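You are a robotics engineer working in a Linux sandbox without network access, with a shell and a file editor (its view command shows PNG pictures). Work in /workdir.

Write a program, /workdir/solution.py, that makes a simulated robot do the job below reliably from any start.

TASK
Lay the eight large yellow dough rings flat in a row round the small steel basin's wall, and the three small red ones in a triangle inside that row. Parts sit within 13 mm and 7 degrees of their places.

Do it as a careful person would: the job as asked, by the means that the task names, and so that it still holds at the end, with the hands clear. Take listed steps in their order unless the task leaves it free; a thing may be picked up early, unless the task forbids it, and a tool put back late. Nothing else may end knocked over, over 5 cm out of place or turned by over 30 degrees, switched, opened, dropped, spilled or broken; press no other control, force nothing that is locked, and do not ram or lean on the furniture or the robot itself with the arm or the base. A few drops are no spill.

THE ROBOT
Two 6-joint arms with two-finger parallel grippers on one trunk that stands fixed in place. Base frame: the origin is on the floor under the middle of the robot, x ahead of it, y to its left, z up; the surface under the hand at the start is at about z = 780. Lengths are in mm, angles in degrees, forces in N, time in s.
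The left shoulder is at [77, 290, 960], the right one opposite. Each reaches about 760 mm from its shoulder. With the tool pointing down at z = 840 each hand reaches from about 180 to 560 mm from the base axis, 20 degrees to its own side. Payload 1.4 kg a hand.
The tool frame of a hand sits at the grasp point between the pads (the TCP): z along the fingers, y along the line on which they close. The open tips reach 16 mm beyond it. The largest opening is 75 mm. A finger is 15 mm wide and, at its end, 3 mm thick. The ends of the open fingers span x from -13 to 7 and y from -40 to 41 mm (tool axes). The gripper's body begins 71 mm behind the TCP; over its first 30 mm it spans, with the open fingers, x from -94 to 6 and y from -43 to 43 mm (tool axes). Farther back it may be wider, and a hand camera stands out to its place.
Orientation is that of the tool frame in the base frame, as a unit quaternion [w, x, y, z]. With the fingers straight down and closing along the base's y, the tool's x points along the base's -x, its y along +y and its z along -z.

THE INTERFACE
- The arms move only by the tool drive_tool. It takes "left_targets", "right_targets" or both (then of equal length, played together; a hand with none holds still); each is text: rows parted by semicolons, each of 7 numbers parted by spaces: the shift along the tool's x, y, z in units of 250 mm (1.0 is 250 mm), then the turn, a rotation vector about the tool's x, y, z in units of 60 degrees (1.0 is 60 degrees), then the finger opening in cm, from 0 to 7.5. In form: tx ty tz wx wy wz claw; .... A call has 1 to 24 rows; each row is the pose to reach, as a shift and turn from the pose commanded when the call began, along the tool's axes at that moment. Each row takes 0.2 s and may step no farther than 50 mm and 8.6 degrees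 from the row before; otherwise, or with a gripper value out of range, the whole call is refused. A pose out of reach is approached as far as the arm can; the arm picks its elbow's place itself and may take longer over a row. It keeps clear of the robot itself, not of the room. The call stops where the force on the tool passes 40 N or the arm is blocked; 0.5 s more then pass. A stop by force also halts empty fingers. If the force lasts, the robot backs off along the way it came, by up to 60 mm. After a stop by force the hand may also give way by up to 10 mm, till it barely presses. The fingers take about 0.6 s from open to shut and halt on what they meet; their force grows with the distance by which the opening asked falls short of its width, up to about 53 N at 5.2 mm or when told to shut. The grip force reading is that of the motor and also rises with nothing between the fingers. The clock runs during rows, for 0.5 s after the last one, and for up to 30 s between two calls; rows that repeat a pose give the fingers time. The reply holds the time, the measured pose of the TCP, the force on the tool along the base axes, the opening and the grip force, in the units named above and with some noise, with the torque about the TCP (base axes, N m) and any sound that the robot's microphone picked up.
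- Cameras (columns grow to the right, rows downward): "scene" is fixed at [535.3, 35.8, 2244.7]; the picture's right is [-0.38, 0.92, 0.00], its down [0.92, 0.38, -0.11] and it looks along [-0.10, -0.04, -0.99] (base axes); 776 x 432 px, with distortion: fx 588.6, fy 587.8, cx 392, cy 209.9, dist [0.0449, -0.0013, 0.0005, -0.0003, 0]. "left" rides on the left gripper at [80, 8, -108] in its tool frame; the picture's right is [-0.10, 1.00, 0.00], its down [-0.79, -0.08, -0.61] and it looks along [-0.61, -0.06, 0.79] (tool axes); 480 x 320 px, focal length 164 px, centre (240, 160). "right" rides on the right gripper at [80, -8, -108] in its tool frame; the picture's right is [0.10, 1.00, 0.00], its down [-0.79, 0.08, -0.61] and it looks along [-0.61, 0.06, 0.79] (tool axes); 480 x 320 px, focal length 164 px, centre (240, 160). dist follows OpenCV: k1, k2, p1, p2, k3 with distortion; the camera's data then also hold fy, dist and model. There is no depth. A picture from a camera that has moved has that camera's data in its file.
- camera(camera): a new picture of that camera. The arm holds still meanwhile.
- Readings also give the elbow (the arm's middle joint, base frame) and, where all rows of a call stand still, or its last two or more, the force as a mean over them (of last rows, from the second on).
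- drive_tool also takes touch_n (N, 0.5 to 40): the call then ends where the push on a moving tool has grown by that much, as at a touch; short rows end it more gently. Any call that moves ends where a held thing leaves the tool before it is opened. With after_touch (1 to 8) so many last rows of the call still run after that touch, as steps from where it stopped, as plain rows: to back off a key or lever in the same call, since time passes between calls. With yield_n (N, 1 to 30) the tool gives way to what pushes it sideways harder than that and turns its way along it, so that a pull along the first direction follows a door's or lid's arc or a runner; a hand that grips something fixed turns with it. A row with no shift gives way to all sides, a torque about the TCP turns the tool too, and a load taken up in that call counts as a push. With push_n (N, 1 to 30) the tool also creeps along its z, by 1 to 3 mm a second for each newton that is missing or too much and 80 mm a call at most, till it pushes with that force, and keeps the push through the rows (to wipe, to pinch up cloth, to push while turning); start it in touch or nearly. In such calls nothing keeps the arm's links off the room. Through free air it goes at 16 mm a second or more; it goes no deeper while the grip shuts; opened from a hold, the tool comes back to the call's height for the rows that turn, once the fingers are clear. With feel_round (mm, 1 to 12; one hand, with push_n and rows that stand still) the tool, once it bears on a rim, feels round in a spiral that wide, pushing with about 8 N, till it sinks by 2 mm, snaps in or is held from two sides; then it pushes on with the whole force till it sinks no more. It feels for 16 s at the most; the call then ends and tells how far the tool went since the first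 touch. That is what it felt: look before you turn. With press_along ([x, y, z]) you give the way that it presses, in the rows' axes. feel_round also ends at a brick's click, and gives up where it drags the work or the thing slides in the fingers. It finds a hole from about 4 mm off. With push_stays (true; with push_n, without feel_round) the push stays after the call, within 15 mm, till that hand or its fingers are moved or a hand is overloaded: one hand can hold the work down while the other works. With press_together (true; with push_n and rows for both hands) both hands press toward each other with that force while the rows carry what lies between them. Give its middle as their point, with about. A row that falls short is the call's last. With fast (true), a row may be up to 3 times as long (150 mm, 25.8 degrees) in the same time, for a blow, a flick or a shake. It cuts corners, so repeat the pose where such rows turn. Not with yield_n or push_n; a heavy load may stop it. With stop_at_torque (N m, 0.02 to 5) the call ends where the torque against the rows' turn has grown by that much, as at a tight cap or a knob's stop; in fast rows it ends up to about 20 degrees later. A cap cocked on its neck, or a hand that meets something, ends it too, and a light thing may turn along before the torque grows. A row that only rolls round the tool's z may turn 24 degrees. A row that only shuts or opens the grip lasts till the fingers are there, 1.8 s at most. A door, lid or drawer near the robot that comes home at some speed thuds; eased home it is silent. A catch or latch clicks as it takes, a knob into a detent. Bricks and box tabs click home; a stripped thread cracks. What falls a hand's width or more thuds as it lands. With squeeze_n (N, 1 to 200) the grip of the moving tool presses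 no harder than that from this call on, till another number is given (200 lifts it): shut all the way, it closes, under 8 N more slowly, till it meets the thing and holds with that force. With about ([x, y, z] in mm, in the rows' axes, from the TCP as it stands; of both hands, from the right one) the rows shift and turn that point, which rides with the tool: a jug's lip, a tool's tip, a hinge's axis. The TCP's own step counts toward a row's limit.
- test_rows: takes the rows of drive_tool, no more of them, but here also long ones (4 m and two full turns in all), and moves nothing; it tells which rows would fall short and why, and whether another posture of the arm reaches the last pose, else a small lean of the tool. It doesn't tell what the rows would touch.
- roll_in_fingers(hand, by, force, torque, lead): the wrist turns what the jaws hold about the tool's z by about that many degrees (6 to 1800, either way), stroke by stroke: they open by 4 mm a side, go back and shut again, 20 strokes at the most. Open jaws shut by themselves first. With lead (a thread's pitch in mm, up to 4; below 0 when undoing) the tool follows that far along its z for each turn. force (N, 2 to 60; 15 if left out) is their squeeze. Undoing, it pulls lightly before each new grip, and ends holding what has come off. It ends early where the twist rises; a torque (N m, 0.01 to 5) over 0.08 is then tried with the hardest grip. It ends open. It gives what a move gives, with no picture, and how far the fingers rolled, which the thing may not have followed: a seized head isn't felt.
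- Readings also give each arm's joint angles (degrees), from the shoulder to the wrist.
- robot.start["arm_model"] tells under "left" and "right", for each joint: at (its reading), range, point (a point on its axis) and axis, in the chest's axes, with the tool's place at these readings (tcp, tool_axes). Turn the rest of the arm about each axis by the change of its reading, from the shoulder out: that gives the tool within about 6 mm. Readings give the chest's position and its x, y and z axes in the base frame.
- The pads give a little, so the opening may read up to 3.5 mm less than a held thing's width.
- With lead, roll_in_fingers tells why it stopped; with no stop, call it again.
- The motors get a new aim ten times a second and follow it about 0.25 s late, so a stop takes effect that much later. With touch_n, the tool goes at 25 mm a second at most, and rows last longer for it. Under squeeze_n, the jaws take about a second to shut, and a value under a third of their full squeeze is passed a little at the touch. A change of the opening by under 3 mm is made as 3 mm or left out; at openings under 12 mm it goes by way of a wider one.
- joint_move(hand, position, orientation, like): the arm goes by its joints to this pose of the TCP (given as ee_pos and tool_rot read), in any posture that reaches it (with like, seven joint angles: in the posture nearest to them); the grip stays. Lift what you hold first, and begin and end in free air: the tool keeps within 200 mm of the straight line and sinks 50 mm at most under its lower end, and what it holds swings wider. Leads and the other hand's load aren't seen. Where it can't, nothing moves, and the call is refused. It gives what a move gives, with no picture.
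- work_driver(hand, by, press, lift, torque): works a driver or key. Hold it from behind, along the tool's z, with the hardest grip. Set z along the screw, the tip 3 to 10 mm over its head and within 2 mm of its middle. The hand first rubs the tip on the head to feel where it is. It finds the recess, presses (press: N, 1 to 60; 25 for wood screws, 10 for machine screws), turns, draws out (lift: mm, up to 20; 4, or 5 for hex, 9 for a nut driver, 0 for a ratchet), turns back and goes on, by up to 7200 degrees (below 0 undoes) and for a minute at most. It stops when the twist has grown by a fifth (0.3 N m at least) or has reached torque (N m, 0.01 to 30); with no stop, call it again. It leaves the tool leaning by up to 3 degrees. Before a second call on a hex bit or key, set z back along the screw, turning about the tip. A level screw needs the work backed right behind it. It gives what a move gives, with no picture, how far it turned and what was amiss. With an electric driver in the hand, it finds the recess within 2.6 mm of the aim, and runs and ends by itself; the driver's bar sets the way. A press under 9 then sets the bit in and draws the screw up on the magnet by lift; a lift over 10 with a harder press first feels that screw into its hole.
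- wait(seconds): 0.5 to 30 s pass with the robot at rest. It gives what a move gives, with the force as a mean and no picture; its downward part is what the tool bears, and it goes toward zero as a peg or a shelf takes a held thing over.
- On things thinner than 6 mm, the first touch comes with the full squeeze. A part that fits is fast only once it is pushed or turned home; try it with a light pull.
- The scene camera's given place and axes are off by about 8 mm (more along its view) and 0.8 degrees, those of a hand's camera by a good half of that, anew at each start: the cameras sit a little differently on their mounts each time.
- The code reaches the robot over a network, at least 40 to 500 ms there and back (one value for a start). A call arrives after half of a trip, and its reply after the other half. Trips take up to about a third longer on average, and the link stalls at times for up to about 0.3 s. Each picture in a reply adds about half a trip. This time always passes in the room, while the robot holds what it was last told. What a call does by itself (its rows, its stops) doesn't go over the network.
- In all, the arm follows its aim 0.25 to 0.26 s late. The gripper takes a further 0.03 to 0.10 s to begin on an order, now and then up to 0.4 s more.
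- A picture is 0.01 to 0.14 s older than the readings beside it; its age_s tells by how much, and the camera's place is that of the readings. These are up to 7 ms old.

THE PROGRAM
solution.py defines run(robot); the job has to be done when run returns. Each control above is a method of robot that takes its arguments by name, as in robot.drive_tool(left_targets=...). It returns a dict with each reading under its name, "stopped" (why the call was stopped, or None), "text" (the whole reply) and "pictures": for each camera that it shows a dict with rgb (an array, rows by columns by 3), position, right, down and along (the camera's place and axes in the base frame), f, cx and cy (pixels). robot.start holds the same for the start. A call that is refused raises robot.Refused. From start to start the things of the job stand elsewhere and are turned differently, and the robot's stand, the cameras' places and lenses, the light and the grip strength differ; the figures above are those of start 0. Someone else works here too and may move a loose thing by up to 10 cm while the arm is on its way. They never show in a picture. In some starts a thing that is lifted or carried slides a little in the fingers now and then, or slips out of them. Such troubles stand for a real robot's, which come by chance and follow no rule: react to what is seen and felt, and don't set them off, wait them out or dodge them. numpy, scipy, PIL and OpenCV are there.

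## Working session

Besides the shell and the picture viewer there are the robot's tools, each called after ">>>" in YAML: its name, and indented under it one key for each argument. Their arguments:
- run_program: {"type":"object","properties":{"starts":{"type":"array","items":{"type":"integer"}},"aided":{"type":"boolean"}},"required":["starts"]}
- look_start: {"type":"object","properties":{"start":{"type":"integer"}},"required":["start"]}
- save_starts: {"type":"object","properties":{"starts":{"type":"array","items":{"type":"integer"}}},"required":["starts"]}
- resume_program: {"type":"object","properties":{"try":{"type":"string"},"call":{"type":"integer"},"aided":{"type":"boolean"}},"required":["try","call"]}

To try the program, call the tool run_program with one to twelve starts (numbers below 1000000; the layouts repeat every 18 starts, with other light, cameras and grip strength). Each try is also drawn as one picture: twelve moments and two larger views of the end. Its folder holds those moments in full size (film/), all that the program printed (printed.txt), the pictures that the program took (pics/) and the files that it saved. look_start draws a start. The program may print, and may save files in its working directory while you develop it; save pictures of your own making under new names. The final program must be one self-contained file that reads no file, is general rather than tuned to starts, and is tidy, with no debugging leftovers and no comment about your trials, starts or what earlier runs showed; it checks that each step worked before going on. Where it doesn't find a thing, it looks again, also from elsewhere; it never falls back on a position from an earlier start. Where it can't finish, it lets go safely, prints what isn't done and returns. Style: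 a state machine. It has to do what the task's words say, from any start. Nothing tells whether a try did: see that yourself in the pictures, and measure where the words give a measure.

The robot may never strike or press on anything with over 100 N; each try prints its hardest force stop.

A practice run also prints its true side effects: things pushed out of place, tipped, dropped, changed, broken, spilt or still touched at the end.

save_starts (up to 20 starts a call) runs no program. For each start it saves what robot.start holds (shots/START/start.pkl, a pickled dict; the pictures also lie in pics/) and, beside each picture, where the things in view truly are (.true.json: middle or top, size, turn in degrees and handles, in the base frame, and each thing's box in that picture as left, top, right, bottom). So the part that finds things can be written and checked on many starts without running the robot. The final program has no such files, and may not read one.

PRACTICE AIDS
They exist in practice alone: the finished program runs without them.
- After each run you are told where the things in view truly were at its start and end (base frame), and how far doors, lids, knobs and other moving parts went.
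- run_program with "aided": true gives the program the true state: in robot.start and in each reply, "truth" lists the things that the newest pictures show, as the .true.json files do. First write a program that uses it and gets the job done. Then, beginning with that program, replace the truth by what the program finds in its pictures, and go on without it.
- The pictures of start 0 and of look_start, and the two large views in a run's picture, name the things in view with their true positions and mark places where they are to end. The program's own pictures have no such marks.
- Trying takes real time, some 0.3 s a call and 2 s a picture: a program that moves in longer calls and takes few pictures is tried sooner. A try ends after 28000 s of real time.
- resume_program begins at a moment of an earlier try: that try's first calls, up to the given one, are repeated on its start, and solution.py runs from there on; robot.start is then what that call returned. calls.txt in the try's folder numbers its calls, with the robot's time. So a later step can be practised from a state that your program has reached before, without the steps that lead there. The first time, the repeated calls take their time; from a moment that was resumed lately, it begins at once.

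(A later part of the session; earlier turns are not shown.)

```bash
cd /workdir; for s in 41 59 131 95 77 5; do echo "== $s $(grep METHOD runs/038_start$s/printed.txt)"; grep "CLOSE\|transfer" runs/038_start$s/dbg.txt | awk '/transfer/{printf "\nRING "; q=0; next} {$1="";$2=""; if ($0 ~ /\/(0\.[3-9]|[1-9])/) {q=0} else q++; if(q<2) printf "%s |", $0}' | tr -s ' ' | sed 's#/0\.[012]\b##g'; echo; done
```

```text
== 41 METHOD 0

RING 41.0 38.1 35.2/1.4 | 41.1 38.2 35.4/1.5 | 41.5 38.4 35.5/0.9 | 40.6 37.6 28.4/7.0! h29.4/4.2 | 41.5 38.4 35.4 |
RING 41.5 38.4 35.5 | 41.1 38.2 35.4/0.9 | 41.3 38.2 35.4/0.8 h35.4 | 41.3 38.2 35.4 | 41.5 38.4 35.5/0.4 | 41.5 38.4 35.5 | 40.6 37.6 34.7/0.7 | 40.6 37.7 34.9 | 40.8 37.7 32.5/1.9 h32.8/1.0 | 40.8 37.7 34.9 | 41.1 38.1 35.2/0.3 | 41.1 38.2 35.4/0.8 | 41.3 38.2 35.4/0.6 | 41.5 38.4 35.4 h35.4 |
RING 55.1 52.0/0.3 48.5/1.4! | 55.4 52.5 49.0/1.7! | 55.1 52.0/0.5 48.5/1.6! | 55.4 52.5 48.8/1.6! h48.8/1.8 | 54.7 52.9 50.0/0.7 | 55.1 52.0/0.6 48.5/1.4! | 55.4 52.5/1.2 48.8/1.7! | 54.7 51.9 48.3/1.9! h48.3/2.0 | 55.3 52.2/0.4 48.5/1.6! | 54.6 51.7/0.5 47.9/2.4! | 54.9 52.0/0.6 48.5/1.4! | 55.4 52.4 48.6/1.5! h48.6/1.9 | 54.7 51.9/0.9 48.1/1.4! | 55.1 51.7 49.1! | 55.1 52.0 49.5/0.9! | 55.4 52.4 49.5/0.8 h49.5 | 55.4 52.5 49.6/0.5 | 54.6 51.7 48.6/0.5! | 54.7 51.7 48.8/1.1 | 54.7 51.9 49.0/0.5 h49.0/0.7! | 55.1 52.0 49.1 | 55.1 52.0 48.8/0.3! |
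RING 54.7 52.0/1.6 48.3/1.7! | 55.3 52.5/1.4 48.8/1.4! | 54.7 51.5 48.6! | 54.6 51.7 48.8/1.4 h48.8/1.2 | 54.7 51.9 49.0/1.3 | 55.1 52.0 49.1/0.9 | 55.3 52.2 49.5/1.4 | 55.4 52.4 49.6! h49.5 | 55.3 52.4 49.5/1.1! | 55.4 52.4 49.5/0.4 h49.5/0.4 | 54.6 51.5 48.6/0.5 | 54.6 51.7 48.8/1.0! | 54.7 51.9 49.0 | 54.9 51.9 49.0! h49.0/0.3 | 55.1 52.0 49.1/0.3 | 55.1 52.0 43.9/3.5! | 54.7 51.7 48.3! | 55.3 52.4 49.3 h49.3/0.7 | 55.3 52.4 49.5/0.6 | 55.4 52.4 49.5/0.4 |
== 59 METHOD 3

RING 39.0 33.6! | 38.6 33.2/1.2 | 39.2 34.2 | 39.2 34.4 h34.4/1.0 | 39.4 34.4/0.3 | 39.4 34.4/0.7 | 39.6 34.4 | 39.6/0.3 34.4 | 39.6 34.4 h34.4 |
RING 39.6 34.8/1.4 | 38.8 34.0/1.2 | 39.0 32.2/3.2! | 39.2 32.4/3.4! h32.4/2.9 | 39.4 32.6/2.6! | 38.6 33.6/3.7! | 38.8 33.8/1.1 | 38.8 34.0/0.5 h34.0 | 39.0 34.0/0.3 | 39.0 34.0 | 39.0/0.3 34.0 | 39.0 34.0 h34.0 |
RING 54.2 46.8/2.0! | 53.6 46.2/2.4! | 54.2 48.2/2.4! | 54.4 48.6/0.8 h48.4/1.0 | 53.6 47.6/1.0 | 53.6 46.2/1.9! | 54.0 46.8/1.4! | 53.6 46.0/2.0! h46.0/1.9 | 54.0 48.4/0.5! | 54.4 48.6/1.1 | 53.6 47.6/1.4 | 53.6 46.0/1.8! h46.0/1.8 | 54.0 48.2/1.1 | 54.0 46.2/1.7! | 54.2 46.4/1.0! | 54.4 48.8/1.0 h48.8/0.9 | 53.8 45.4/6.0! | 53.6 47.8/0.8 | 53.8 47.8/0.7 | 54.0 48.0/0.6 h48.0/1.1 | 54.0 48.4/1.2 | 54.0 48.0/1.2 |
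RING 54.0 46.8/2.6! | 54.0 48.2/1.9 | 54.2 46.8/2.6! | 54.0 48.2/1.8 h48.2/1.8 | 54.2 46.8/2.2! | 54.0 47.6! | 54.0 46.2/2.4! | 54.2 47.8/4.0! h48.0 | 54.4 48.2! | 54.2 46.8/1.3 | 53.8 47.6/5.0! | 54.0 48.2! h48.2/1.4 | 54.0 46.8/1.6! | 53.6 45.8/1.9! | 53.6 46.2/1.7 | 54.2 46.4/1.5 h46.6/1.3 | 53.6 47.6/1.3 | 53.6 46.2/0.7 | 54.2 49.2/0.3 | 53.6 45.8/1.7! h45.6/0.4 | 53.6 46.2/2.0! | 54.2 46.6/2.0! |
== 131 METHOD 3

RING 38.8/0.6 33.2/2.5! | 39.1 33.2/2.0! | 39.1 33.1/2.2! | 39.0 32.7/2.3! h32.7/2.8 | 38.6 32.5/3.0! | 39.5 33.6/1.8 | 38.6 32.7/2.4! | 38.6 32.3/3.2! h32.3/3.1 | 39.3 32.9/2.2 | 39.0 33.1/2.6! | 39.0 33.1/1.8! | 39.0 32.7/2.8! h32.7/2.4 | 38.8 32.7/2.1 | 38.8 32.9/2.9! | 38.8 32.7/2.5! | 38.8 32.5/3.0! h32.5/2.4 | 38.6 32.9/1.6 | 39.0 32.7/2.8! | 38.8 32.7/3.1! | 38.6 32.7/2.4 h32.7/2.0 | 38.8 32.7/3.1! | 38.6 32.7/2.3 | 38.8 32.7/2.5! | 38.6 32.7/2.7 h32.7/3.0 | 38.6 32.5/2.3! | 39.5 32.9/1.6 | 39.0 32.9/1.9 | 39.0 32.7/2.7! h32.7/2.6 | 38.6 32.3/2.2! | 39.3 33.1/2.8! | 39.0 32.7/2.4! | 38.8 33.1/1.9! h33.1/1.9 |
RING 39.0 32.9/2.3! | 39.0 32.9/2.1! | 39.0 32.3/2.6! | 39.3 33.1/2.6! h33.1/1.7 | 39.0 32.7/2.3! | 38.8 32.1/2.7! | 39.1 33.1/1.7! | 39.0 32.7/2.2! h32.7/2.0 | 38.8 32.7/2.5! | 38.8 32.5/2.6! | 38.6 32.5/2.5 | 38.6 32.5/2.3! h32.7/3.1 | 38.6 32.5/2.4 | 39.3 33.4/1.3 | 39.5 33.1/1.6! | 39.0 32.7/2.1! h32.7/2.3 | 38.8 31.9/3.4! | 39.0 32.7/1.9! | 38.8 32.5/2.2! | 38.6 32.5/1.8 h32.5/2.3 | 38.6 31.7/3.5! | 38.8 32.7/2.2! | 38.8 32.5/2.3! | 39.5 33.2/1.5! h33.2/2.0 | 39.1 32.9/2.2! | 38.8 32.9/2.3! | 39.0 32.7/2.4! | 38.6 32.5/2.3! h32.5/2.5 | 39.5 33.6/1.8! | 38.6 31.9/2.8! | 39.0 32.9/1.8! | 39.0 32.9/1.9 h32.9/2.4 |
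RING 54.0 46.4/2.9! | 54.3 47.1/2.6! | 54.1 46.2/3.1! | 54.1 45.8/3.2! h45.0/2.6! | 54.1 46.0/3.0! | 53.8 45.8/2.8! | 53.8 46.9/2.2! | 54.0 46.2/2.7! h45.0/3.9! | 54.1 47.5/3.5! | 53.6 45.0/3.4! | 53.6 46.4/2.5 | 54.3 47.7/3.5! h47.9/3.5 | 53.8 46.4/3.0! | 54.3 46.2/3.1! | 54.1 46.7/3.6 | 53.8 45.8/3.2! h44.6/3.1 | 53.6 45.8/3.0! | 53.8 46.2/2.5! | 54.1 46.7/3.3! | 53.6 46.2/2.3! h46.2/2.9 | 54.1 46.0/3.0! | 54.5 47.7/2.9! |
RING 54.0/0.9 48.3/1.9 | 54.0 46.7/1.2! | 53.8 46.4/1.9! | 54.3 47.1/1.4! h47.1/1.0 | 54.1 46.2/1.9! | 54.1 46.9/1.7! | 54.0 46.7/1.8! | 53.8 46.2/2.3! h46.4/1.7 | 54.1 46.9/2.1! | 54.0 46.7/2.0! | 53.8 46.4/2.4! | 54.1 46.9/1.6! h46.9/1.3 | 54.0 47.1/1.5! | 54.1 46.5/1.1! | 53.6 46.9/4.7! | 53.8 46.2/1.4! h46.2/1.6 | 54.1 46.5/1.4 | 53.6 46.4/1.8! | 54.1 46.4/1.7 | 54.3 47.3/1.7! h47.3/0.8 | 54.3 46.5/1.4 | 54.5 47.1/1.3 |
== 95 METHOD 1

RING 
RING 39.7 36.2 31.7/3.1! | 39.7 36.6 32.2/1.3! | 40.3 37.4 33.3/0.7! | 40.2 37.1 32.6/2.1 h32.6/1.3 | 39.7 36.6 31.4/2.3! | 40.3 37.4 33.1/1.3 | 40.2 37.1 33.0/1.9! | 39.8 37.0 32.8/1.6! h32.8/1.7 | 39.8 36.8 32.6/1.3! | 39.7 36.6 32.6/1.8 | 39.7 36.6 32.3/2.0! | 40.3 37.4 32.6/1.1 h32.6/1.8 | 39.7 36.6 31.8/2.4! | 39.8 37.0 33.9 | 39.8 37.0 33.9/0.6 | 40.0 37.0 33.9/0.6 h33.9 | 40.0 37.0 33.9 |
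RING 53.1 50.2/0.9 46.6/2.5 | 53.4 50.6/0.7 47.5/1.8 | 53.4 50.4 45.8/1.8! | 53.6 50.6 45.8/1.6 h44.6/2.1! | 53.6 50.6 45.9/1.3 | 53.9 50.9 46.6/0.6 | 53.8 50.7 46.6/0.9! | 53.6 50.6 48.6 h48.8 | 53.8 50.9 46.7/1.3! | 53.6 50.6 45.8/2.6 | 53.8 50.7 45.8/1.6! | 53.8 50.9 46.4/1.7! h46.2/1.3 | 53.3 50.2 45.8/2.2 | 53.6 50.6 45.8/2.1 | 53.6 50.6 45.8/1.6! | 53.8 50.7 45.9/1.0! h45.9/1.0 | 53.9 50.9 46.7/0.4! | 53.8 50.7 46.6/1.0 | 53.6 50.6 46.1/1.1 | 53.1 50.1 45.8/1.3! h45.8/1.2 | 53.8 50.9 46.2/2.0! | 53.1 50.2 45.6/1.9! |
RING 53.6 49.4/1.6! 44.2/3.5 | 53.1 48.6/1.3! 45.0/6.3 | 53.4 49.1/1.3! 43.8/4.4 | 53.9 49.1/1.9 44.3/8.7 h43.5/4.7 | 53.4 49.0/0.9 43.5/4.5 | 53.6 48.8/1.5 43.5/4.1 | 53.3 50.2 46.2/2.1 | 53.3 48.6/1.4! 42.9/5.1 h41.9/6.8! | 53.9 50.4 45.0/3.5 | 53.1 49.9 45.3/3.0 | 53.3 48.6/1.1 43.5/4.2 | 54.1 51.2/0.9 48.6/2.0 h46.1/2.5 | 53.0 50.2/0.9 44.6/2.3 | 53.8 50.7 46.1/2.1! | 53.9 50.9 46.6/1.1! | 53.6 50.6 46.4/1.6! h46.4/0.9 | 53.4 50.4 45.4/2.2! | 53.4 50.4 46.1/2.0! | 53.9 50.9 46.6/1.3 | 53.6 50.6 46.1/2.1! h45.9/1.7 | 53.9 50.9 46.2/1.5! | 53.1 50.2/0.4 47.2/1.1 |
== 77 METHOD 2

RING 38.8 36.0/1.1 33.0/4.6 | 38.8 36.0/0.4 32.5/3.3! | 38.5 35.5/0.4 32.2/2.8! | 38.2 35.2 32.0/3.1! h32.0/3.2 | 39.0 36.0/1.2 32.5/2.5! | 38.5 35.2 29.5/4.5! | 38.5 35.5 32.0/1.7! | 38.0 35.2/1.1 31.5/1.9! h31.5/2.0 | 38.5 35.5 32.2/2.0! | 38.2 35.5/1.0 31.8/2.0! | 38.8 35.8 33.0/1.6 | 38.0 35.2/0.8 31.5/2.0! h31.8/2.3 | 38.8 35.8 33.0/1.9 | 39.0 36.0 33.2/0.5 | 38.2 35.2/0.7 31.8/1.7! | 38.8 35.8 33.0/1.5 h33.0/1.4 | 38.0 35.2/0.9 31.5/1.4! | 38.5 35.5/0.4 32.0/1.9! | 38.0 35.0/0.9 31.5/2.4! | 38.5 35.5 32.0/1.9! h32.2/1.4 | 38.2 35.5/0.7 32.0/1.9! | 39.0 36.0 33.0/0.4 | 38.0 35.2/0.9 31.8/1.7! | 38.8 35.8 32.5/2.3! h32.5/1.4 | 38.5 35.5/1.2 32.0/1.9! | 39.0 36.0 33.2/0.3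 | 38.2 35.2/0.6 31.8/2.0! | 38.8 35.8/0.3 32.5/0.9! h32.5/1.6 | 38.5 35.5/0.3 32.0/1.3! | 39.0 36.0 33.2/0.8 | 38.2 35.2/0.8 31.8/2.1! | 38.8 35.8 32.5/1.9! h32.5/1.6 |
RING 38.5 35.8/0.9 32.2/3.4! | 38.2 33.5/3.1 31.0/4.4 | 38.0 33.2/1.9 30.2/5.0 | 38.2 28.8/6.5! 27.8/8.2 h27.8/7.9 | 38.8 35.8 33.0/0.9 | 39.0 36.0 33.0/1.3 | 38.0 35.2 31.5/1.9! | 38.5 35.5 32.8/0.9 h32.8/1.1 | 38.8 35.8 33.0/1.1 | 38.0 35.0/0.5 31.5/1.9! | 38.5 35.5 32.8/1.5 | 38.8 35.8 33.0/1.4 h33.0/0.6 | 38.0 35.0 31.5/2.1! | 38.5 35.5 32.8/1.4 | 38.8 35.8 33.0/1.1 | 39.0 36.0 33.2/0.8 h33.0/0.6 | 38.0 35.0/0.3 31.5/1.9! | 38.5 35.5 32.0 |
RING 49.5/1.2 46.2/3.5! 43.5/6.0 | 51.5/0.7 48.0/1.8! 44.8/4.0! | 51.0/0.9 47.2/2.2! 44.2/4.7 | 51.5/0.8 47.8/2.1! 44.8/4.6! h44.8/4.1 | 51.0/1.1 48.2/1.7 45.0/4.1! | 51.2/0.7 47.5/2.1! 44.5/4.7! | 50.8/1.3 47.0/2.2! 44.0/4.8 | 51.2/0.6 47.5/2.0! 44.5/4.5! h44.5/4.4 | 50.8/0.7 47.0/2.3! 44.0/5.2! | 51.2/1.2 47.5/2.0! 44.5/4.0 | 50.8/1.6 47.0/1.9! 44.0/4.8! | 51.2 47.5/2.0! 44.5/4.3! h44.5/4.5 | 51.5/0.7 48.2/1.5 45.0/3.4! | 51.0/0.7 47.5/1.8! 44.5/4.8! | 51.5/0.3 47.8/2.3! 44.5/3.9! | 50.8/1.0 47.2/2.1! 44.0/5.0! h44.0/5.0 | 51.0/0.9 47.5/1.8! 44.5/3.8! | 51.5/0.6 47.8/1.9! 44.5/3.8! | 50.8/1.2 47.0/2.3! 44.2! | 51.2 48.2 43.2/1.4 h43.2/0.6 | 51.2 48.2 43.5/2.2 | 51.2 48.2 39.2/15.9 |
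RING 51.2/0.4 47.5/1.9! 44.2/3.8! | 51.5 47.8/1.3! 44.5/4.0! | 50.8/0.9 47.0/2.1! 44.0/3.5 | 51.0/0.5 47.5/1.7! 44.2/4.2! h44.2/4.2 | 51.2/0.9 47.8/1.4! 44.5/3.4! | 51.5 48.0! 44.8/2.8! | 50.8/0.7 47.2/1.5! 44.0/3.0! | 51.0 47.2/1.2! 44.5! h44.5/1.4 | 50.5 47.5/0.3 44.0/1.8! | 51.0 48.0 45.0/1.3 | 51.0 48.0 45.2/0.9 | 51.2 48.2 45.0/2.4! h45.2/1.6 | 51.2 48.2 45.2/0.6 | 51.5 48.5 45.5/1.4 | 50.5 47.5 44.0/2.0! | 51.0 48.0 45.0/1.6 h45.0/0.8! | 51.0 48.0 45.2/0.9 | 51.2 48.2 45.5/0.8 | 51.5 48.5 45.5/1.6 | 50.5 47.5 44.0/1.4! h44.0/1.6 | 51.0 48.0 45.0/0.8! | 51.0 48.0 45.2/1.3 |
== 5 METHOD 2

RING 
RING 38.9 36.0/0.3 32.6/3.6! | 38.6 35.4 31.9/2.4! | 38.7 35.9/0.4 32.2/2.2! | 38.4 35.4/0.5 31.9/1.9! h31.9/2.4 | 38.7 35.9/0.4 32.2/1.4! | 38.4 35.4/0.4 31.7/2.0! | 38.7 35.9/0.3 32.2/2.3! | 38.2 35.4/0.4 31.7/2.7! h31.9/2.6 | 38.7 35.8 32.1/1.8! | 38.2 35.2/0.3 31.7/2.0! | 38.7 35.8 32.9/1.1 | 38.9 35.9 32.2/1.3! h32.4/1.7 | 38.4 35.4/0.7 31.9/1.5! | 38.7 35.8 32.2/2.1! | 38.4 35.4 31.9/1.6! | 38.7 35.8 32.4/1.6! h32.4/1.2 | 38.4 35.4/0.6 31.9/1.9! | 38.7 35.8 32.8 | 38.7 35.8 32.9/0.7 | 39.0 36.0 33.1/0.8 h33.1/1.0 | 38.1 35.1 32.2/1.2 | 38.4 35.4 32.5/1.2 | 38.5 35.5 32.8/1.3 | 38.7 35.8 32.8/1.2 h32.8/0.8 | 38.9 35.9 33.0/0.8 | 38.0 35.0 27.6/26.3 | 38.7 35.8 32.8 |
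RING 50.8/0.5! 47.3/2.1! 44.2/4.5! | 51.5/1.3 47.7/1.9! 44.6/4.4! | 51.0/0.8 48.1/1.8 44.9/4.4! | 51.1/1.0 47.5/2.1! 44.2! h44.5/0.9 | 51.4 48.4 45.5/1.0 | 50.4 47.5 44.7/0.8 | 50.7 47.7 44.9/0.8 | 50.8 47.8 45.1 h44.9/0.8 | 50.8 47.8 44.9/0.9 | 51.0 47.8 43.2/3.1 | 51.0 47.8 40.6/23.8 | 50.8 47.8 44.3 h44.5/0.8 | 51.4 48.4 45.6/0.3 | 50.6 47.6 44.7/0.7 | 50.7 47.7 44.9/0.8 | 51.0 47.8 40.2/25.4 h40.7/2.5 | 50.7 47.7 44.9/1.0 | 51.0 47.8 45.8 | 50.8 47.8 42.6/5.9! | 50.6 47.6 44.7/0.5 h44.7/0.8 | 50.7 47.7 44.9/1.0 | 51.0 47.8 45.1 |
RING 48.2/2.7! 45.5! 42.8/2.5 | 50.8 48.0/0.4 44.3/1.1! | 51.4 48.5/1.0 44.9/1.3! | 50.8 48.0 45.0! h45.2/0.9 | 51.2 48.5/1.5 44.7/1.3! | 50.7 47.8/1.0 44.2/2.3! | 51.2 48.4/1.1 44.6/1.5! | 50.6 47.8/0.9 44.1/1.5! h44.1/1.1 | 51.1 48.4/1.2 44.6/1.6! | 50.6 47.1 43.8! | 51.1 48.1 44.5/9.9 | 51.0 48.0 45.1/1.0 h45.1/0.8 | 51.2 48.2 45.2/0.7 | 51.4 48.4 45.5/1.0 | 50.4 47.5 43.9/1.1! | 51.0 48.0 45.2/0.9 h45.2/1.4 | 51.2 48.2 44.6/4.0! | 50.8 47.8 44.9/0.4 | 51.0 47.8 42.0/2.9! | 51.2 48.2 45.2/0.6 h45.2/1.1 | 51.4 48.4 45.4/0.6! | 51.4 48.4 45.5/0.6 |
```

```bash
cd /workdir/dev; wc -l p*.py; cat build.sh; cat p0_head.py; cat p2_arm.py
```

```text
  172 p0_head.py
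  297 p1_vision.py
  428 p2_arm.py
  317 p3_plan.py
  378 p4_job.py
   99 p5_dbg.py
 1691 total
#!/bin/bash
cd /workdir/dev
if [ "$1" = final ]; then cat p0_head.py p1_vision.py p2_arm.py p3_plan.py p4_job.py | grep -v '#DBG' > ../solution.py
else cat p0_head.py p1_vision.py p2_arm.py p3_plan.py p4_job.py p5_dbg.py > ../solution.py; fi
python -m py_compile ../solution.py && wc -l ../solution.py
"""Lay eight yellow dough rings round the basin's wall and three red ones inside them.

The job is a state machine that looks afresh before every transfer:

    SURVEY -> CALIBRATE -> SURVEY -> DECIDE -> APPROACH -> GRASP -> CARRY -> LAY -> INSPECT
           -> SURVEY -> DECIDE -> ... -> INSPECT -> SURVEY -> DECIDE -> FINISH

SEARCH looks for rings that the scene camera doesn't show, and RECOVER follows any stop.

The scene camera tells what lies where; the hand cameras guide each grasp and each
setting down.  A ring is held across its width, too lightly to dent it.  Where the hand
that reaches a ring does not reach its place, it lays it down within reach of the other.

Lengths are in mm and angles in degrees, in the base frame unless said otherwise.
"""
from collections import Counter
from contextlib import suppress
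from copy import copy
from dataclasses import dataclass, field, replace
from enum import Enum

import cv2
import numpy as np
from scipy import ndimage
from scipy.optimize import least_squares
from scipy.spatial.transform import Rotation

# The things of the job.
TABLE_Z = 780.0
BOARD_Z = 792.0
FLOOR_Z = 784.0                               # the basin's floor
FLOOR_RADIUS = 103.0
RIM_Z, RIM_RADIUS, RIM_TUBE = 815.0, 119.0, 2.5
TUBE = 5.0                                    # radius of the strand of dough
RADIUS = {"yellow": 21.7, "red": 13.7}        # of the circle that the strand follows
COUNT = {"yellow": 8, "red": 3}
PATTERN = {"yellow": 75.0, "red": 25.5}       # from the basin's middle to the rings' middles
GRIP = {"yellow": 46.5, "red": 34.5}          # the opening that holds a ring with about 2 N
TOLERANCE = 8.0                               # a ring farther than this from its place is laid anew

# The hand, in its tool frame.
TIP_Z = 16.0
FINGER_Z = np.r_[TIP_Z:-25:-4, -32, -42, -52]                 # where a finger's sections are taken
FINGER_BACK = np.minimum(-2.5 - 1.05 * (TIP_Z - FINGER_Z), -5)
FINGER_FRONT = np.minimum(5 + 0.4 * (TIP_Z - FINGER_Z), 7)
FINGER_THICKNESS = np.interp(FINGER_Z, [-52, -37, -22, -11, 16], [24, 15, 7.5, 5.5, 3])
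FINGERTIP = np.array([3.5, 1.7, TIP_Z])       # the corner that the camera sees; y from the pad
PINCH_X = -1.0                                # where the pads meet a ring
BODY = ((-94, 7), (-43, 43), (-110, -71))
WRIST = ((-90, 0), (-45, 45), (-200, -150))
CAMERA = ((62, 98), (-23, 23), (-125, -92))

UP = np.array([0.0, 0.0, 1.0])
DOWNWARD = np.diag([-1.0, 1.0, -1.0])         # the tool's axes with the fingers straight down


# ---------------------------------------------------------------------------- geometry

def norm(v):
    return np.linalg.norm(v, axis=-1)


def unit(v):
    return v / np.maximum(norm(v), 1e-9)[..., None]


def turn(vector):
    """The rotation matrices of rotation vectors (radians)."""
    return Rotation.from_rotvec(np.array(vector, float)).as_matrix()


def turn_vector(matrix):
    return Rotation.from_matrix(matrix).as_rotvec()


def about(axis, degrees):
    """Rotations by the given angles about axis 0, 1 or 2."""
    return turn(np.multiply.outer(np.radians(degrees), np.eye(3)[axis]))


def heading(degrees):
    """Level unit vectors."""
    a = np.radians(degrees)
    return np.stack([np.cos(a), np.sin(a), np.zeros_like(a)], -1)


def bearing(v):
    return np.degrees(np.arctan2(v[..., 1], v[..., 0]))


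def angle_between(a, b):
    return np.degrees(np.arccos(np.clip(np.sum(a * b, -1), -1, 1)))


def apart(a, b):
    """The level distance between points."""
    return norm((a - b)[..., :2])


def at_height(point, z):
    return np.array([point[0], point[1], z])


def spokes(normal, count):
    """Unit vectors spread evenly round a normal."""
    first = unit(np.cross(normal, [0.6, 0.8, 0.0]))
    a = np.arange(count) * 2 * np.pi / count
    return np.outer(np.cos(a), first) + np.outer(np.sin(a), np.cross(normal, first))


def corners(box):
    return np.stack(np.meshgrid(*box), -1).reshape(-1, 3).astype(float)


def finger(opening, side):
    """Points round one finger (side -1 or 1): six for each section, from the tip up."""
    x = np.repeat(np.linspace(FINGER_BACK, FINGER_FRONT, 3, axis=1), 2, axis=1)
    y = side * (opening / 2 + np.outer(FINGER_THICKNESS, [0, 1] * 3))
    return np.stack(np.broadcast_arrays(x, y, FINGER_Z[:, None]), -1)


def fingertips(opening):
    return np.vstack([finger(opening, side)[0] for side in (-1, 1)])


def shrink(vector, by):
    """What is left of a vector beyond a dead zone."""
    return unit(vector) * max(norm(vector) - by, 0)


def excess(value, scale):
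    """A cost that grows as the square of a positive value."""
    return (np.maximum(value, 0) / scale) ** 2


@dataclass(eq=False)
class Ring:
    kind: str
    centre: np.ndarray
    normal: np.ndarray = field(default_factory=UP.copy)
    quality: float = 0.0                      # the share of its visible outline that was found
    sightings: list = field(default_factory=list)     # (view, centre in that view)
    examined: bool = False                    # a hand camera has measured how it lies
    faulty: bool = False                      # it rests on another ring or on the wall
    tries: int = 0

    @property
    def radius(self):
        return RADIUS[self.kind]

    @property
    def width(self):
        return 2 * (self.radius + TUBE)

    @property
    def tilt(self):
        return float(angle_between(self.normal, UP))

    def carried(self, position, rotation):
        """From the frame of a tool at this pose to the base frame."""
        return Ring(self.kind, position + rotation @ self.centre, rotation @ self.normal)

    def in_tool(self, position, rotation):
        return self.carried(-position @ rotation, rotation.T)

    def distance(self, points):
        """From points to the ring's surface."""
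        d = points - self.centre
        along = d @ self.normal
        across = np.sqrt(np.maximum(np.sum(d * d, -1) - along ** 2, 0))
        return np.hypot(across - self.radius, along) - TUBE



# ---------------------------------------------------------------------------- the arms

JOINTS = [0, 1, 3, 4, 5, 6]                   # of the seven readings; the third is a dummy
ELBOW, ROLL = 2, 5
TRAVEL_Z = 842.0                              # fingertips and rings pass over the basin from here up
SQUEEZE = 3.0                                 # N: the fingers never close harder than this
FELT = 0.6                                    # N: the least squeeze that tells of a ring
TOUCH = 2.0                                   # N: a push that ends a careful move
SIZE_TRUST = {"steel": 0.6, "yellow": 0.55, "red": 0.18}      # in the distance that a thing's size tells of


class Stopped(Exception):
    """The robot ended a move early."""


class Slipping(Stopped):
    """The robot took the held thing for lost; a light grip may set that off, too."""


class Touch(Stopped):
    """A careful move has met something."""


def posture(azimuth, pitch, yaw, roll):
    """The tool's axes for the angles of the arm's plane and of the wrist."""
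    return about(2, azimuth) @ about(1, pitch) @ about(0, yaw) @ about(2, roll) @ DOWNWARD


def wrist_angles(azimuth, rotation):
    """The inverse of posture: pitch, yaw and roll."""
    m = about(2, -azimuth) @ rotation @ DOWNWARD
    return np.degrees([np.arctan2(m[..., 0, 2], m[..., 2, 2]), -np.arcsin(np.clip(m[..., 1, 2], -1, 1)),
                       np.arctan2(m[..., 1, 0], m[..., 1, 1])])


def upward(rotation):
    """The steepest way up that keeps a ring midway between the fingers."""
    return unit(UP - rotation[:, 1] * rotation[2, 1])


def phasor(degrees):
    return np.exp(1j * np.radians(degrees))


class Kinematics:
    """An arm that swings about the vertical, pitches thrice, yaws and rolls.

    Points in the arm's plane are complex numbers: height + 1j * distance from the base.
    """

    def __init__(self, start, side):
        model = start["arm_model"][side]
        chest, origin = np.array(start["chest axes"]), np.array(start["chest position"])
        points = np.array(model["point"])[JOINTS] @ chest + origin
        axes = np.array(model["axis"])[JOINTS] @ chest
        tool = Rotation.from_matrix((np.array(model["tool_axes"]) @ chest).T).as_matrix()
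        wrist = points[5] + axes[5] * ((points[4] - points[5]) @ axes[5])
        outward = unit(np.cross(axes[1], UP))
        self.base = at_height(points[0], 0.0)
        self.wrist = (wrist - np.array(model["tcp"]) @ chest - origin) @ tool
        chain = (np.vstack([points[1:4], wrist]) - self.base) @ (UP + 1j * outward)
        upper, fore, link = np.diff(chain)
        pitch, yaw, roll = wrist_angles(bearing(outward), tool)
        self.shoulder, self.upper, self.fore = chain[0], abs(upper), abs(fore)
        self.link = link / phasor(pitch)
        # The angles of the plane, the links and the wrist are gearing @ joints + zero.
        self.gearing = np.diag(np.sign([axes[0] @ UP, 1, 1, 1, axes[4] @ outward, axes[5] @ UP]))
        self.gearing[[2, 3, 3], [1, 1, 2]] = 1
        angles = np.r_[bearing(outward), np.angle([upper, fore], deg=True), pitch, yaw, roll]
        self.zero = angles - self.gearing @ np.array(model["at"])[JOINTS]
        self.limits = np.array(model["range"])[JOINTS].T
        self.limits[0, ELBOW] = self.zero[1] - self.zero[2] + 7       # just short of straight

    def forward(self, joints):
        azimuth, upper, fore, pitch, yaw, roll = (joints @ self.gearing.T + self.zero).T
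        rotation = posture(azimuth, pitch, yaw, roll)
        wrist = self.shoulder + self.upper * phasor(upper) + self.fore * phasor(fore) + self.link * phasor(pitch)
        place = self.base + heading(azimuth) * wrist.imag[..., None] + UP * wrist.real[..., None]
        return place - rotation @ self.wrist, rotation

    def inverse(self, position, rotation):
        """The joints for tool poses; out of reach, the elbow comes out straight."""
        wrist = position + rotation @ self.wrist - self.base
        azimuth = bearing(wrist)
        pitch, yaw, roll = wrist_angles(azimuth, rotation)
        span = wrist[..., 2] + 1j * norm(wrist[..., :2]) - self.shoulder - self.link * phasor(pitch)
        cosine = (abs(span) ** 2 - self.upper ** 2 - self.fore ** 2) / (2 * self.upper * self.fore)
        bend = np.degrees(np.arccos(np.clip(cosine, -1, 1)))
        upper = np.angle(span / (self.upper + self.fore * phasor(bend)), deg=True)
        return self.joints_for(np.stack([azimuth, upper, upper + bend, pitch, yaw, roll], -1))

    def joints_for(self, angles):
        return (angles - self.zero) @ np.linalg.inv(self.gearing).T

    def outreach(self, joints):
        """How far the wrist is held out from the shoulder."""
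        _, upper, fore, *_ = self.gearing @ joints + self.zero
        return (self.upper * phasor(upper) + self.fore * phasor(fore)).imag

    def margins(self, joints):
        return np.minimum(joints - self.limits[0], self.limits[1] - joints)

    def between(self, first, last):
        """Joints that ease the tool from one pose to another, straight in height and radius."""
        (start, end), turns = self.forward(np.array([first, last]))
        angle = max(np.degrees(norm(turn_vector(turns[0].T @ turns[1]))), abs(last - first)[[0, ROLL]].max())
        count = int(np.ceil(max(norm(end - start) / 26, angle / 5))) + 1
        part = 0.5 - 0.5 * np.cos(np.pi * np.arange(1, count + 1) / count)
        plain = first + np.outer(part, last - first)
        ends = np.array([(bearing(p - self.base), apart(p, self.base), p[2]) for p in (start, end)])
        azimuth, radius, height = (ends[0] + np.outer(part, ends[1] - ends[0])).T
        places = self.base + heading(azimuth) * radius[:, None] + np.outer(height, UP)
        exact = self.inverse(places, self.forward(plain)[1])
        return np.where((self.margins(exact) > 0).all(1)[:, None], exact, plain)


class Arm:
    """An arm with its hand and camera, corrected for joint friction and for crooked readings."""
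    FRICTION = np.array([0.5, 0.37, 1.0, 1.13, 0.9, 0.82])    # by how much a moving motor trails its aim
    SAG = np.array([0.0, 0.0, 0.21, 0.0, 0.0, 0.0])           # and by how much its load drags it on
    PER_MM = np.outer([0.0033, 0.0007], np.eye(6)[1])         # both grow with the arm's outreach
    PLAY = np.array([0.2, 0.06, 0.04, 0.08, 0.1, 0.05])       # by how much a link trails its motor
    SPREAD = np.array([2.5, 2.5, 2.5, 2.5, 2.5, 3.0, 25.0, 25.0, 4.0])    # of offsets and shift

    def __init__(self, robot, side, arms):
        self.robot, self.side, self.arms = robot, side, arms
        self.kinematics = Kinematics(robot.start, side)
        self.aim = self.motors(robot.start)   # the joints of the commanded pose
        self.read(robot.start)
        self.opening = self.width
        self.forget()
        view = View(robot.start["pictures"][side])
        position, rotation = self.pose()
        self.mount = self.given_mount = (view.position - position) @ rotation
        self.mount_axes = rotation.T @ view.axes
        self.tip_rays = {-1: [], 1: []}       # from the camera to each fingertip, in the tool frame
        self.parked = False
        self.gripped = self.held = None       # the ring in the tool frame: as taken, and as last seen

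    # Poses

    def motors(self, reply):
        rotation = Rotation.from_quat(np.roll(reply[self.side + "_tool_rot"], -1)).as_matrix()
        return self.kinematics.inverse(np.array(reply[self.side + "_ee_pos"]), rotation)

    def settle(self, motors):
        self.joints = motors - self.PLAY * np.clip((self.aim - motors) / 0.15, -1, 1)

    def read(self, reply):
        self.settle(self.motors(reply))
        self.width = reply[self.side + "_gripper_width"]
        self.squeeze = reply[self.side + "_gripper_force"]
        if reply["stopped"]:                  # then both arms are told to stay where they are
            for arm in self.arms:
                arm.aim = arm.motors(reply)
            reason = reply["stopped"]
            raise (Slipping if "left the tool" in reason else Touch if "as was asked" in reason else Stopped)(reason)

    def pose(self):
        position, rotation = self.kinematics.forward(self.joints + self.offsets)
        return position + self.shift, rotation

    def solve(self, position, rotation):
        return self.kinematics.inverse(position - self.shift, rotation) - self.offsets

    def strain(self, position, rotation):
        """A cost for poses near the end of the arm's reach; infinite for those beyond it."""
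        margins = self.kinematics.margins(self.solve(position, rotation))
        cost = excess([10, 10, 24, 10, 10, 10] - margins, np.array([5, 5, 12, 5, 5, 8])).sum(-1)
        return np.where((margins > [4, 4, 9, 3, 4, 4]).all(-1), cost, np.inf)

    def overhang(self, rotation):
        """How far the fingertips, or the ring that they hold, reach below the TCP."""
        lowest = (fingertips(self.opening) @ rotation[2]).min()
        if self.held:
            ring = self.held.carried(np.zeros(3), rotation)
            lowest = min(lowest, ring.centre[2] - ring.radius * norm(ring.normal[:2]) - TUBE)
        return -lowest

    def over(self, place, rotation, gap):
        """Where the TCP is when the held ring hangs over a place, with this gap under all."""
        return at_height(place - rotation @ self.held.centre, place[2] - TUBE + gap + self.overhang(rotation))

    def tucked(self, azimuth):
        """Joints with the hand drawn in high above the table."""
        return self.kinematics.joints_for(np.array([azimuth, 8.0, 84.0, 0.0, 0.0, 0.0]))

    def azimuth(self, joints):
        return (self.kinematics.gearing @ joints + self.kinematics.zero)[0]

    # Moves

    def lag(self, joints, way):
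        """How far the aims have to be ahead of joints that turn this way (signs)."""
        friction, sag = [self.FRICTION, self.SAG] + self.PER_MM * self.kinematics.outreach(joints)
        return way * (friction + self.PLAY) - sag

    def drive(self, aims, openings, **options):
        """Give the robot a row for each aim (joints) and opening."""
        openings = np.broadcast_to(openings, len(aims))
        for i in range(0, len(aims), 24):
            origin, frame = self.kinematics.forward(self.aim)
            positions, rotations = self.kinematics.forward(np.array(aims[i:i + 24]))
            rows = np.column_stack([(positions - origin) @ frame / 250,
                                    np.degrees(turn_vector(frame.T @ rotations)) / 60, openings[i:i + 24] / 10])
            text = "; ".join(" ".join(f"{value:.6f}" for value in row) for row in rows)
            reply = self.robot.drive_tool(**{self.side + "_targets": text}, **options)
            self.aim, self.opening = aims[i:i + 24][-1], openings[i:i + 24][-1]
            self.read(reply)

    def glide(self, aims, stride=46.0, **options):
        """Pass through the aims in rows of at most this stride, and come to rest."""
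        rows = []
        for first, last in zip([self.aim, *aims], aims):
            (start, end), turns = self.kinematics.forward(np.array([first, last]))
            angle = np.degrees(norm(turn_vector(turns[0].T @ turns[1])))
            rows.extend(np.linspace(first, last, int(max(norm(end - start) / stride, angle / 8)) + 2)[1:])
        self.drive(rows + [rows[-1]] * 2, self.opening, **options)

    def lead(self, path):
        """The aims that lead each joint along a path by as much as it trails."""
        aims, aim, reached, way = [], self.aim, self.joints, np.zeros(6, int)
        for joints in path:
            moving = abs(joints - reached) > 0.08
            new_way = np.where(moving, np.sign(joints - reached), way).astype(int)
            if (new_way != way).any() and not way.all():      # take up the slack before setting off
                aim = np.where(new_way != way, reached + self.lag(reached, new_way), aim)
                aims.append(aim)
            aim = np.where(moving, joints + self.lag(joints, new_way), aim)
            aims.append(aim)
            reached, way = np.where(moving, joints, reached), new_way
        return aims

    def follow(self, goals):
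        """Move through the goals (joints); whether a slip was real is left to the next look."""
        for _ in range(8):
            path = [self.joints]
            for goal in np.clip(goals, *self.kinematics.limits):
                path.extend(self.kinematics.between(path[-1], goal))
            with suppress(Slipping):
                return self.glide(self.lead(path[1:]))
        raise Stopped("the ring keeps slipping")

    def travel(self, position, rotation):
        """Go to a pose at travelling height, from another such pose or from the parking place."""
        goal = self.solve(position, rotation)
        goals = [self.tucked(self.azimuth(goal)), goal] if self.parked else [goal]
        self.parked = False
        self.follow(goals)

    def hover(self, position, rotation):
        self.travel(at_height(position, TRAVEL_Z + self.overhang(rotation)), rotation)

    def descent(self, position, rotation):
        """Joints for a lower pose, pitched a little if that spares the shoulder and elbow from turning back."""
        pitches = np.arange(-3, 3.1, 0.25)
        axis = heading(self.azimuth(self.joints) + 90)
        goals = self.solve(position, turn(np.outer(np.radians(pitches), axis)) @ rotation)
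        onward = (goals - self.joints)[:, 1:4] * (1, 1, -1)
        cost = excess(abs(pitches), 1.5) + excess((0.7, 1.2, 1.0) - onward, np.array([0.5, 1.0, 1.0])).sum(1)
        return np.clip(goals[np.argmin(cost)], *self.kinematics.limits)

    def lower(self, position, rotation):
        self.follow([self.descent(position, rotation)])

    def touch_down(self, position, rotation, beyond):
        """Creep down to a pose and a little beyond, then cease to push; tells whether the hand met something."""
        end, stopped_at = position - beyond * upward(rotation), np.inf
        for _ in range(4):
            aims = self.lead([self.descent(end, rotation)])
            try:
                self.glide(aims[:1])          # taking up the slack would pass for a touch
                self.glide(aims[-1:], 2.5, touch_n=TOUCH)
            except (Touch, Slipping):
                height = self.pose()[0][2]
                dbg("    stop at %.1f" % (height - position[2]))  #DBG
                if height < position[2] + 4 or height > stopped_at - 1:
                    break
                stopped_at = height
            else:
                with suppress(Slipping):
                    self.glide([self.joints + self.lag(self.joints, 0)])
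                break
        return self.pose()[0][2] > end[2] + 2.5

    def rise(self):
        """Go straight up to travelling height."""
        position, rotation = self.pose()
        self.follow([self.solve(at_height(position, max(position[2], TRAVEL_Z + self.overhang(rotation))), rotation)])

    def park(self):
        """Swing out of the scene camera's view; the move by joints also sets the commanded pose anew."""
        if self.parked:
            return
        self.follow([self.tucked(self.azimuth(self.joints))])
        goal = self.tucked(75.0 * np.sign(self.kinematics.base[1]))
        position, rotation = self.kinematics.forward(goal)
        reply = self.robot.joint_move(hand=self.side, position=position.tolist(),
                                      orientation=np.roll(Rotation.from_matrix(rotation).as_quat(), 1).tolist(),
                                      like=np.insert(goal, 2, 0.0).tolist())
        self.aim = goal
        self.read(reply)
        self.parked = True

    # The fingers

    def open(self, opening, squeeze=200.0):
        with suppress(Slipping):
            self.drive([self.aim] * 2, opening, squeeze_n=squeeze)

    def take(self, ring):
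        """Close on a ring (in the tool frame), too lightly to dent it."""
        for _ in range(3):
            self.open(GRIP[ring.kind], SQUEEZE)
            dbg("    stroke %.1f / %.1f" % (self.width, self.squeeze))  #DBG
            if self.width < self.opening + 1.5:
                break
        self.gripped = self.held = ring

    def let_go(self, opening):
        self.gripped = self.held = None
        self.open(opening)
        self.rise()

    # The camera

    def look(self):
        """A picture, posed in the table's frame, with the hand itself masked."""
        view = View(self.robot.camera(camera=self.side)["pictures"][self.side])
        rotation = view.axes @ self.mount_axes.T
        self.settle(self.kinematics.inverse(view.position - rotation @ self.given_mount, rotation))
        position, rotation = self.pose()
        view.position, view.axes = position + rotation @ self.mount, rotation @ self.mount_axes
        parts = [corners(((-30, 9), np.array([-1, 1]) * max(48, self.width / 2 + 28), (-100, -66)))]
        for side in (-1, 1):
            parts += [finger(self.width, side)[:11], finger(self.width, side)[10:]]
        for part in parts:
            view.hide(position + part @ rotation.T)
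        return view

    def check_held(self, view):
        """See how the ring now sits in the fingers, and mask it; tells whether it is seen or felt."""
        position, rotation = self.pose()
        guess = self.gripped.carried(position, rotation)
        round_again = view.unsquashed(guess.centre, rotation[:, 1], self.width / (guess.width + 0.6))
        seen = locate_ring(round_again, guess, 7.5, (4, 4, 2), 10.0)
        dbg_held(self, self.gripped, seen)  #DBG
        found = seen is not None and seen.quality > 0.6 and norm(seen.centre - guess.centre) < 16
        if found:
            seen = seen.in_tool(position, rotation)
            shift, ray = seen.centre - self.gripped.centre, unit(seen.centre - self.mount)
            along = ray * (shift @ ray)       # this shows only in the ring's size
            pivot = shrink(np.cross(self.gripped.normal, seen.normal) * (0, 1, 0), np.radians(5))
            self.held = Ring(seen.kind, seen.centre - along + shrink(along, 2), turn(pivot) @ self.gripped.normal)
        ring = self.held.carried(position, rotation)
        view.hide(ring.centre + ring.width / 2 * spokes(ring.normal, 16), 4)
        return found or self.squeeze > FELT

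    @staticmethod
    def wide_tip(side):
        return (FINGERTIP + (0, 37.5, 0)) * (1, side, 1)

    def sight_fingertips(self, wide):
        """Find the fingertips in a picture taken wide open, against one taken nearly shut."""
        self.open(12.0)
        narrow = self.look()
        position, rotation = self.pose()
        for side, rays in self.tip_rays.items():
            ray = find_fingertip(wide, narrow, position + rotation @ self.wide_tip(side))
            if ray is not None:
                rays.append(ray @ rotation)

    def fit_mount(self):
        """Place the camera on the hand where the rays to both fingertips meet."""
        matrix, pull = np.eye(3) / 400, self.given_mount / 400
        for side, rays in self.tip_rays.items():
            if rays:
                ray = unit(np.median(rays, 0))
                across = np.eye(3) - np.outer(ray, ray)
                matrix, pull = matrix + across, pull + across @ self.wide_tip(side)
        self.mount = np.linalg.solve(matrix, pull)

    def knows_fingertips(self):
        """Whether most sightings of each fingertip, and at least two, agree."""
        return all(rays and np.sum(angle_between(unit(np.median(rays, 0)), np.array(rays)) < 0.2) >= 2
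                   for rays in self.tip_rays.values())

    def note(self, view, seen, place):
        """Remember that what the view shows as seen (a ring or the rim) lies at place on the table."""
        point = (seen.centre - view.position) @ view.axes
        distance, along = norm(point), np.outer(unit(point), unit(point))
        sideways, lengthways = 1.5 + distance / 300, 1 + distance ** 2 / (18000 * SIZE_TRUST[seen.kind])
        self.landmarks.append((self.joints, point, (np.eye(3) - along) / sideways + along / lengthways, place.copy()))

    def note_touch(self, height):
        """Remember that the lower fingertip stands on a surface of this height."""
        position, rotation = self.pose()
        tips = fingertips(self.width)
        tip, up = tips[np.argmin(tips @ rotation[2])], rotation[2] @ self.mount_axes
        self.landmarks.append((self.joints, (tip - self.mount) @ self.mount_axes, np.outer(up, up) / 1.2,
                               at_height(position + rotation @ tip, height)))

    def anchor(self, view, seen, place):
        """Shift the arm's frame, till the next refit, so that what is seen comes to lie at place."""
        ray, shift = seen.centre - view.position, place - seen.centre
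        shift -= ray * (1 - SIZE_TRUST[seen.kind]) * shift[2] / ray[2]
        self.shift, view.position = self.shift + shift, view.position + shift

    def forget(self):
        self.offsets, self.shift = np.zeros(6), np.zeros(3)       # from the readings to the table
        self.landmarks = []                   # (joints, point in the camera's frame, weights, place on the table)

    def refit(self):
        """Fit the joints' offsets and the shift to all landmarks."""
        if not self.landmarks:
            return
        joints, points, weights, places = map(np.array, zip(*self.landmarks))

        def misfits(x):
            position, rotation = self.kinematics.forward(joints + x[:6])
            in_tool = np.einsum("ni,nij->nj", places - position - x[6:], rotation)
            error = (in_tool - self.mount) @ self.mount_axes - points
            return np.r_[np.einsum("nij,nj->ni", weights, error).ravel(), x / self.SPREAD]

        fit = least_squares(misfits, np.r_[self.offsets, self.shift], loss="soft_l1", x_scale=self.SPREAD)
        self.offsets, self.shift = fit.x[:6], fit.x[6:]
```

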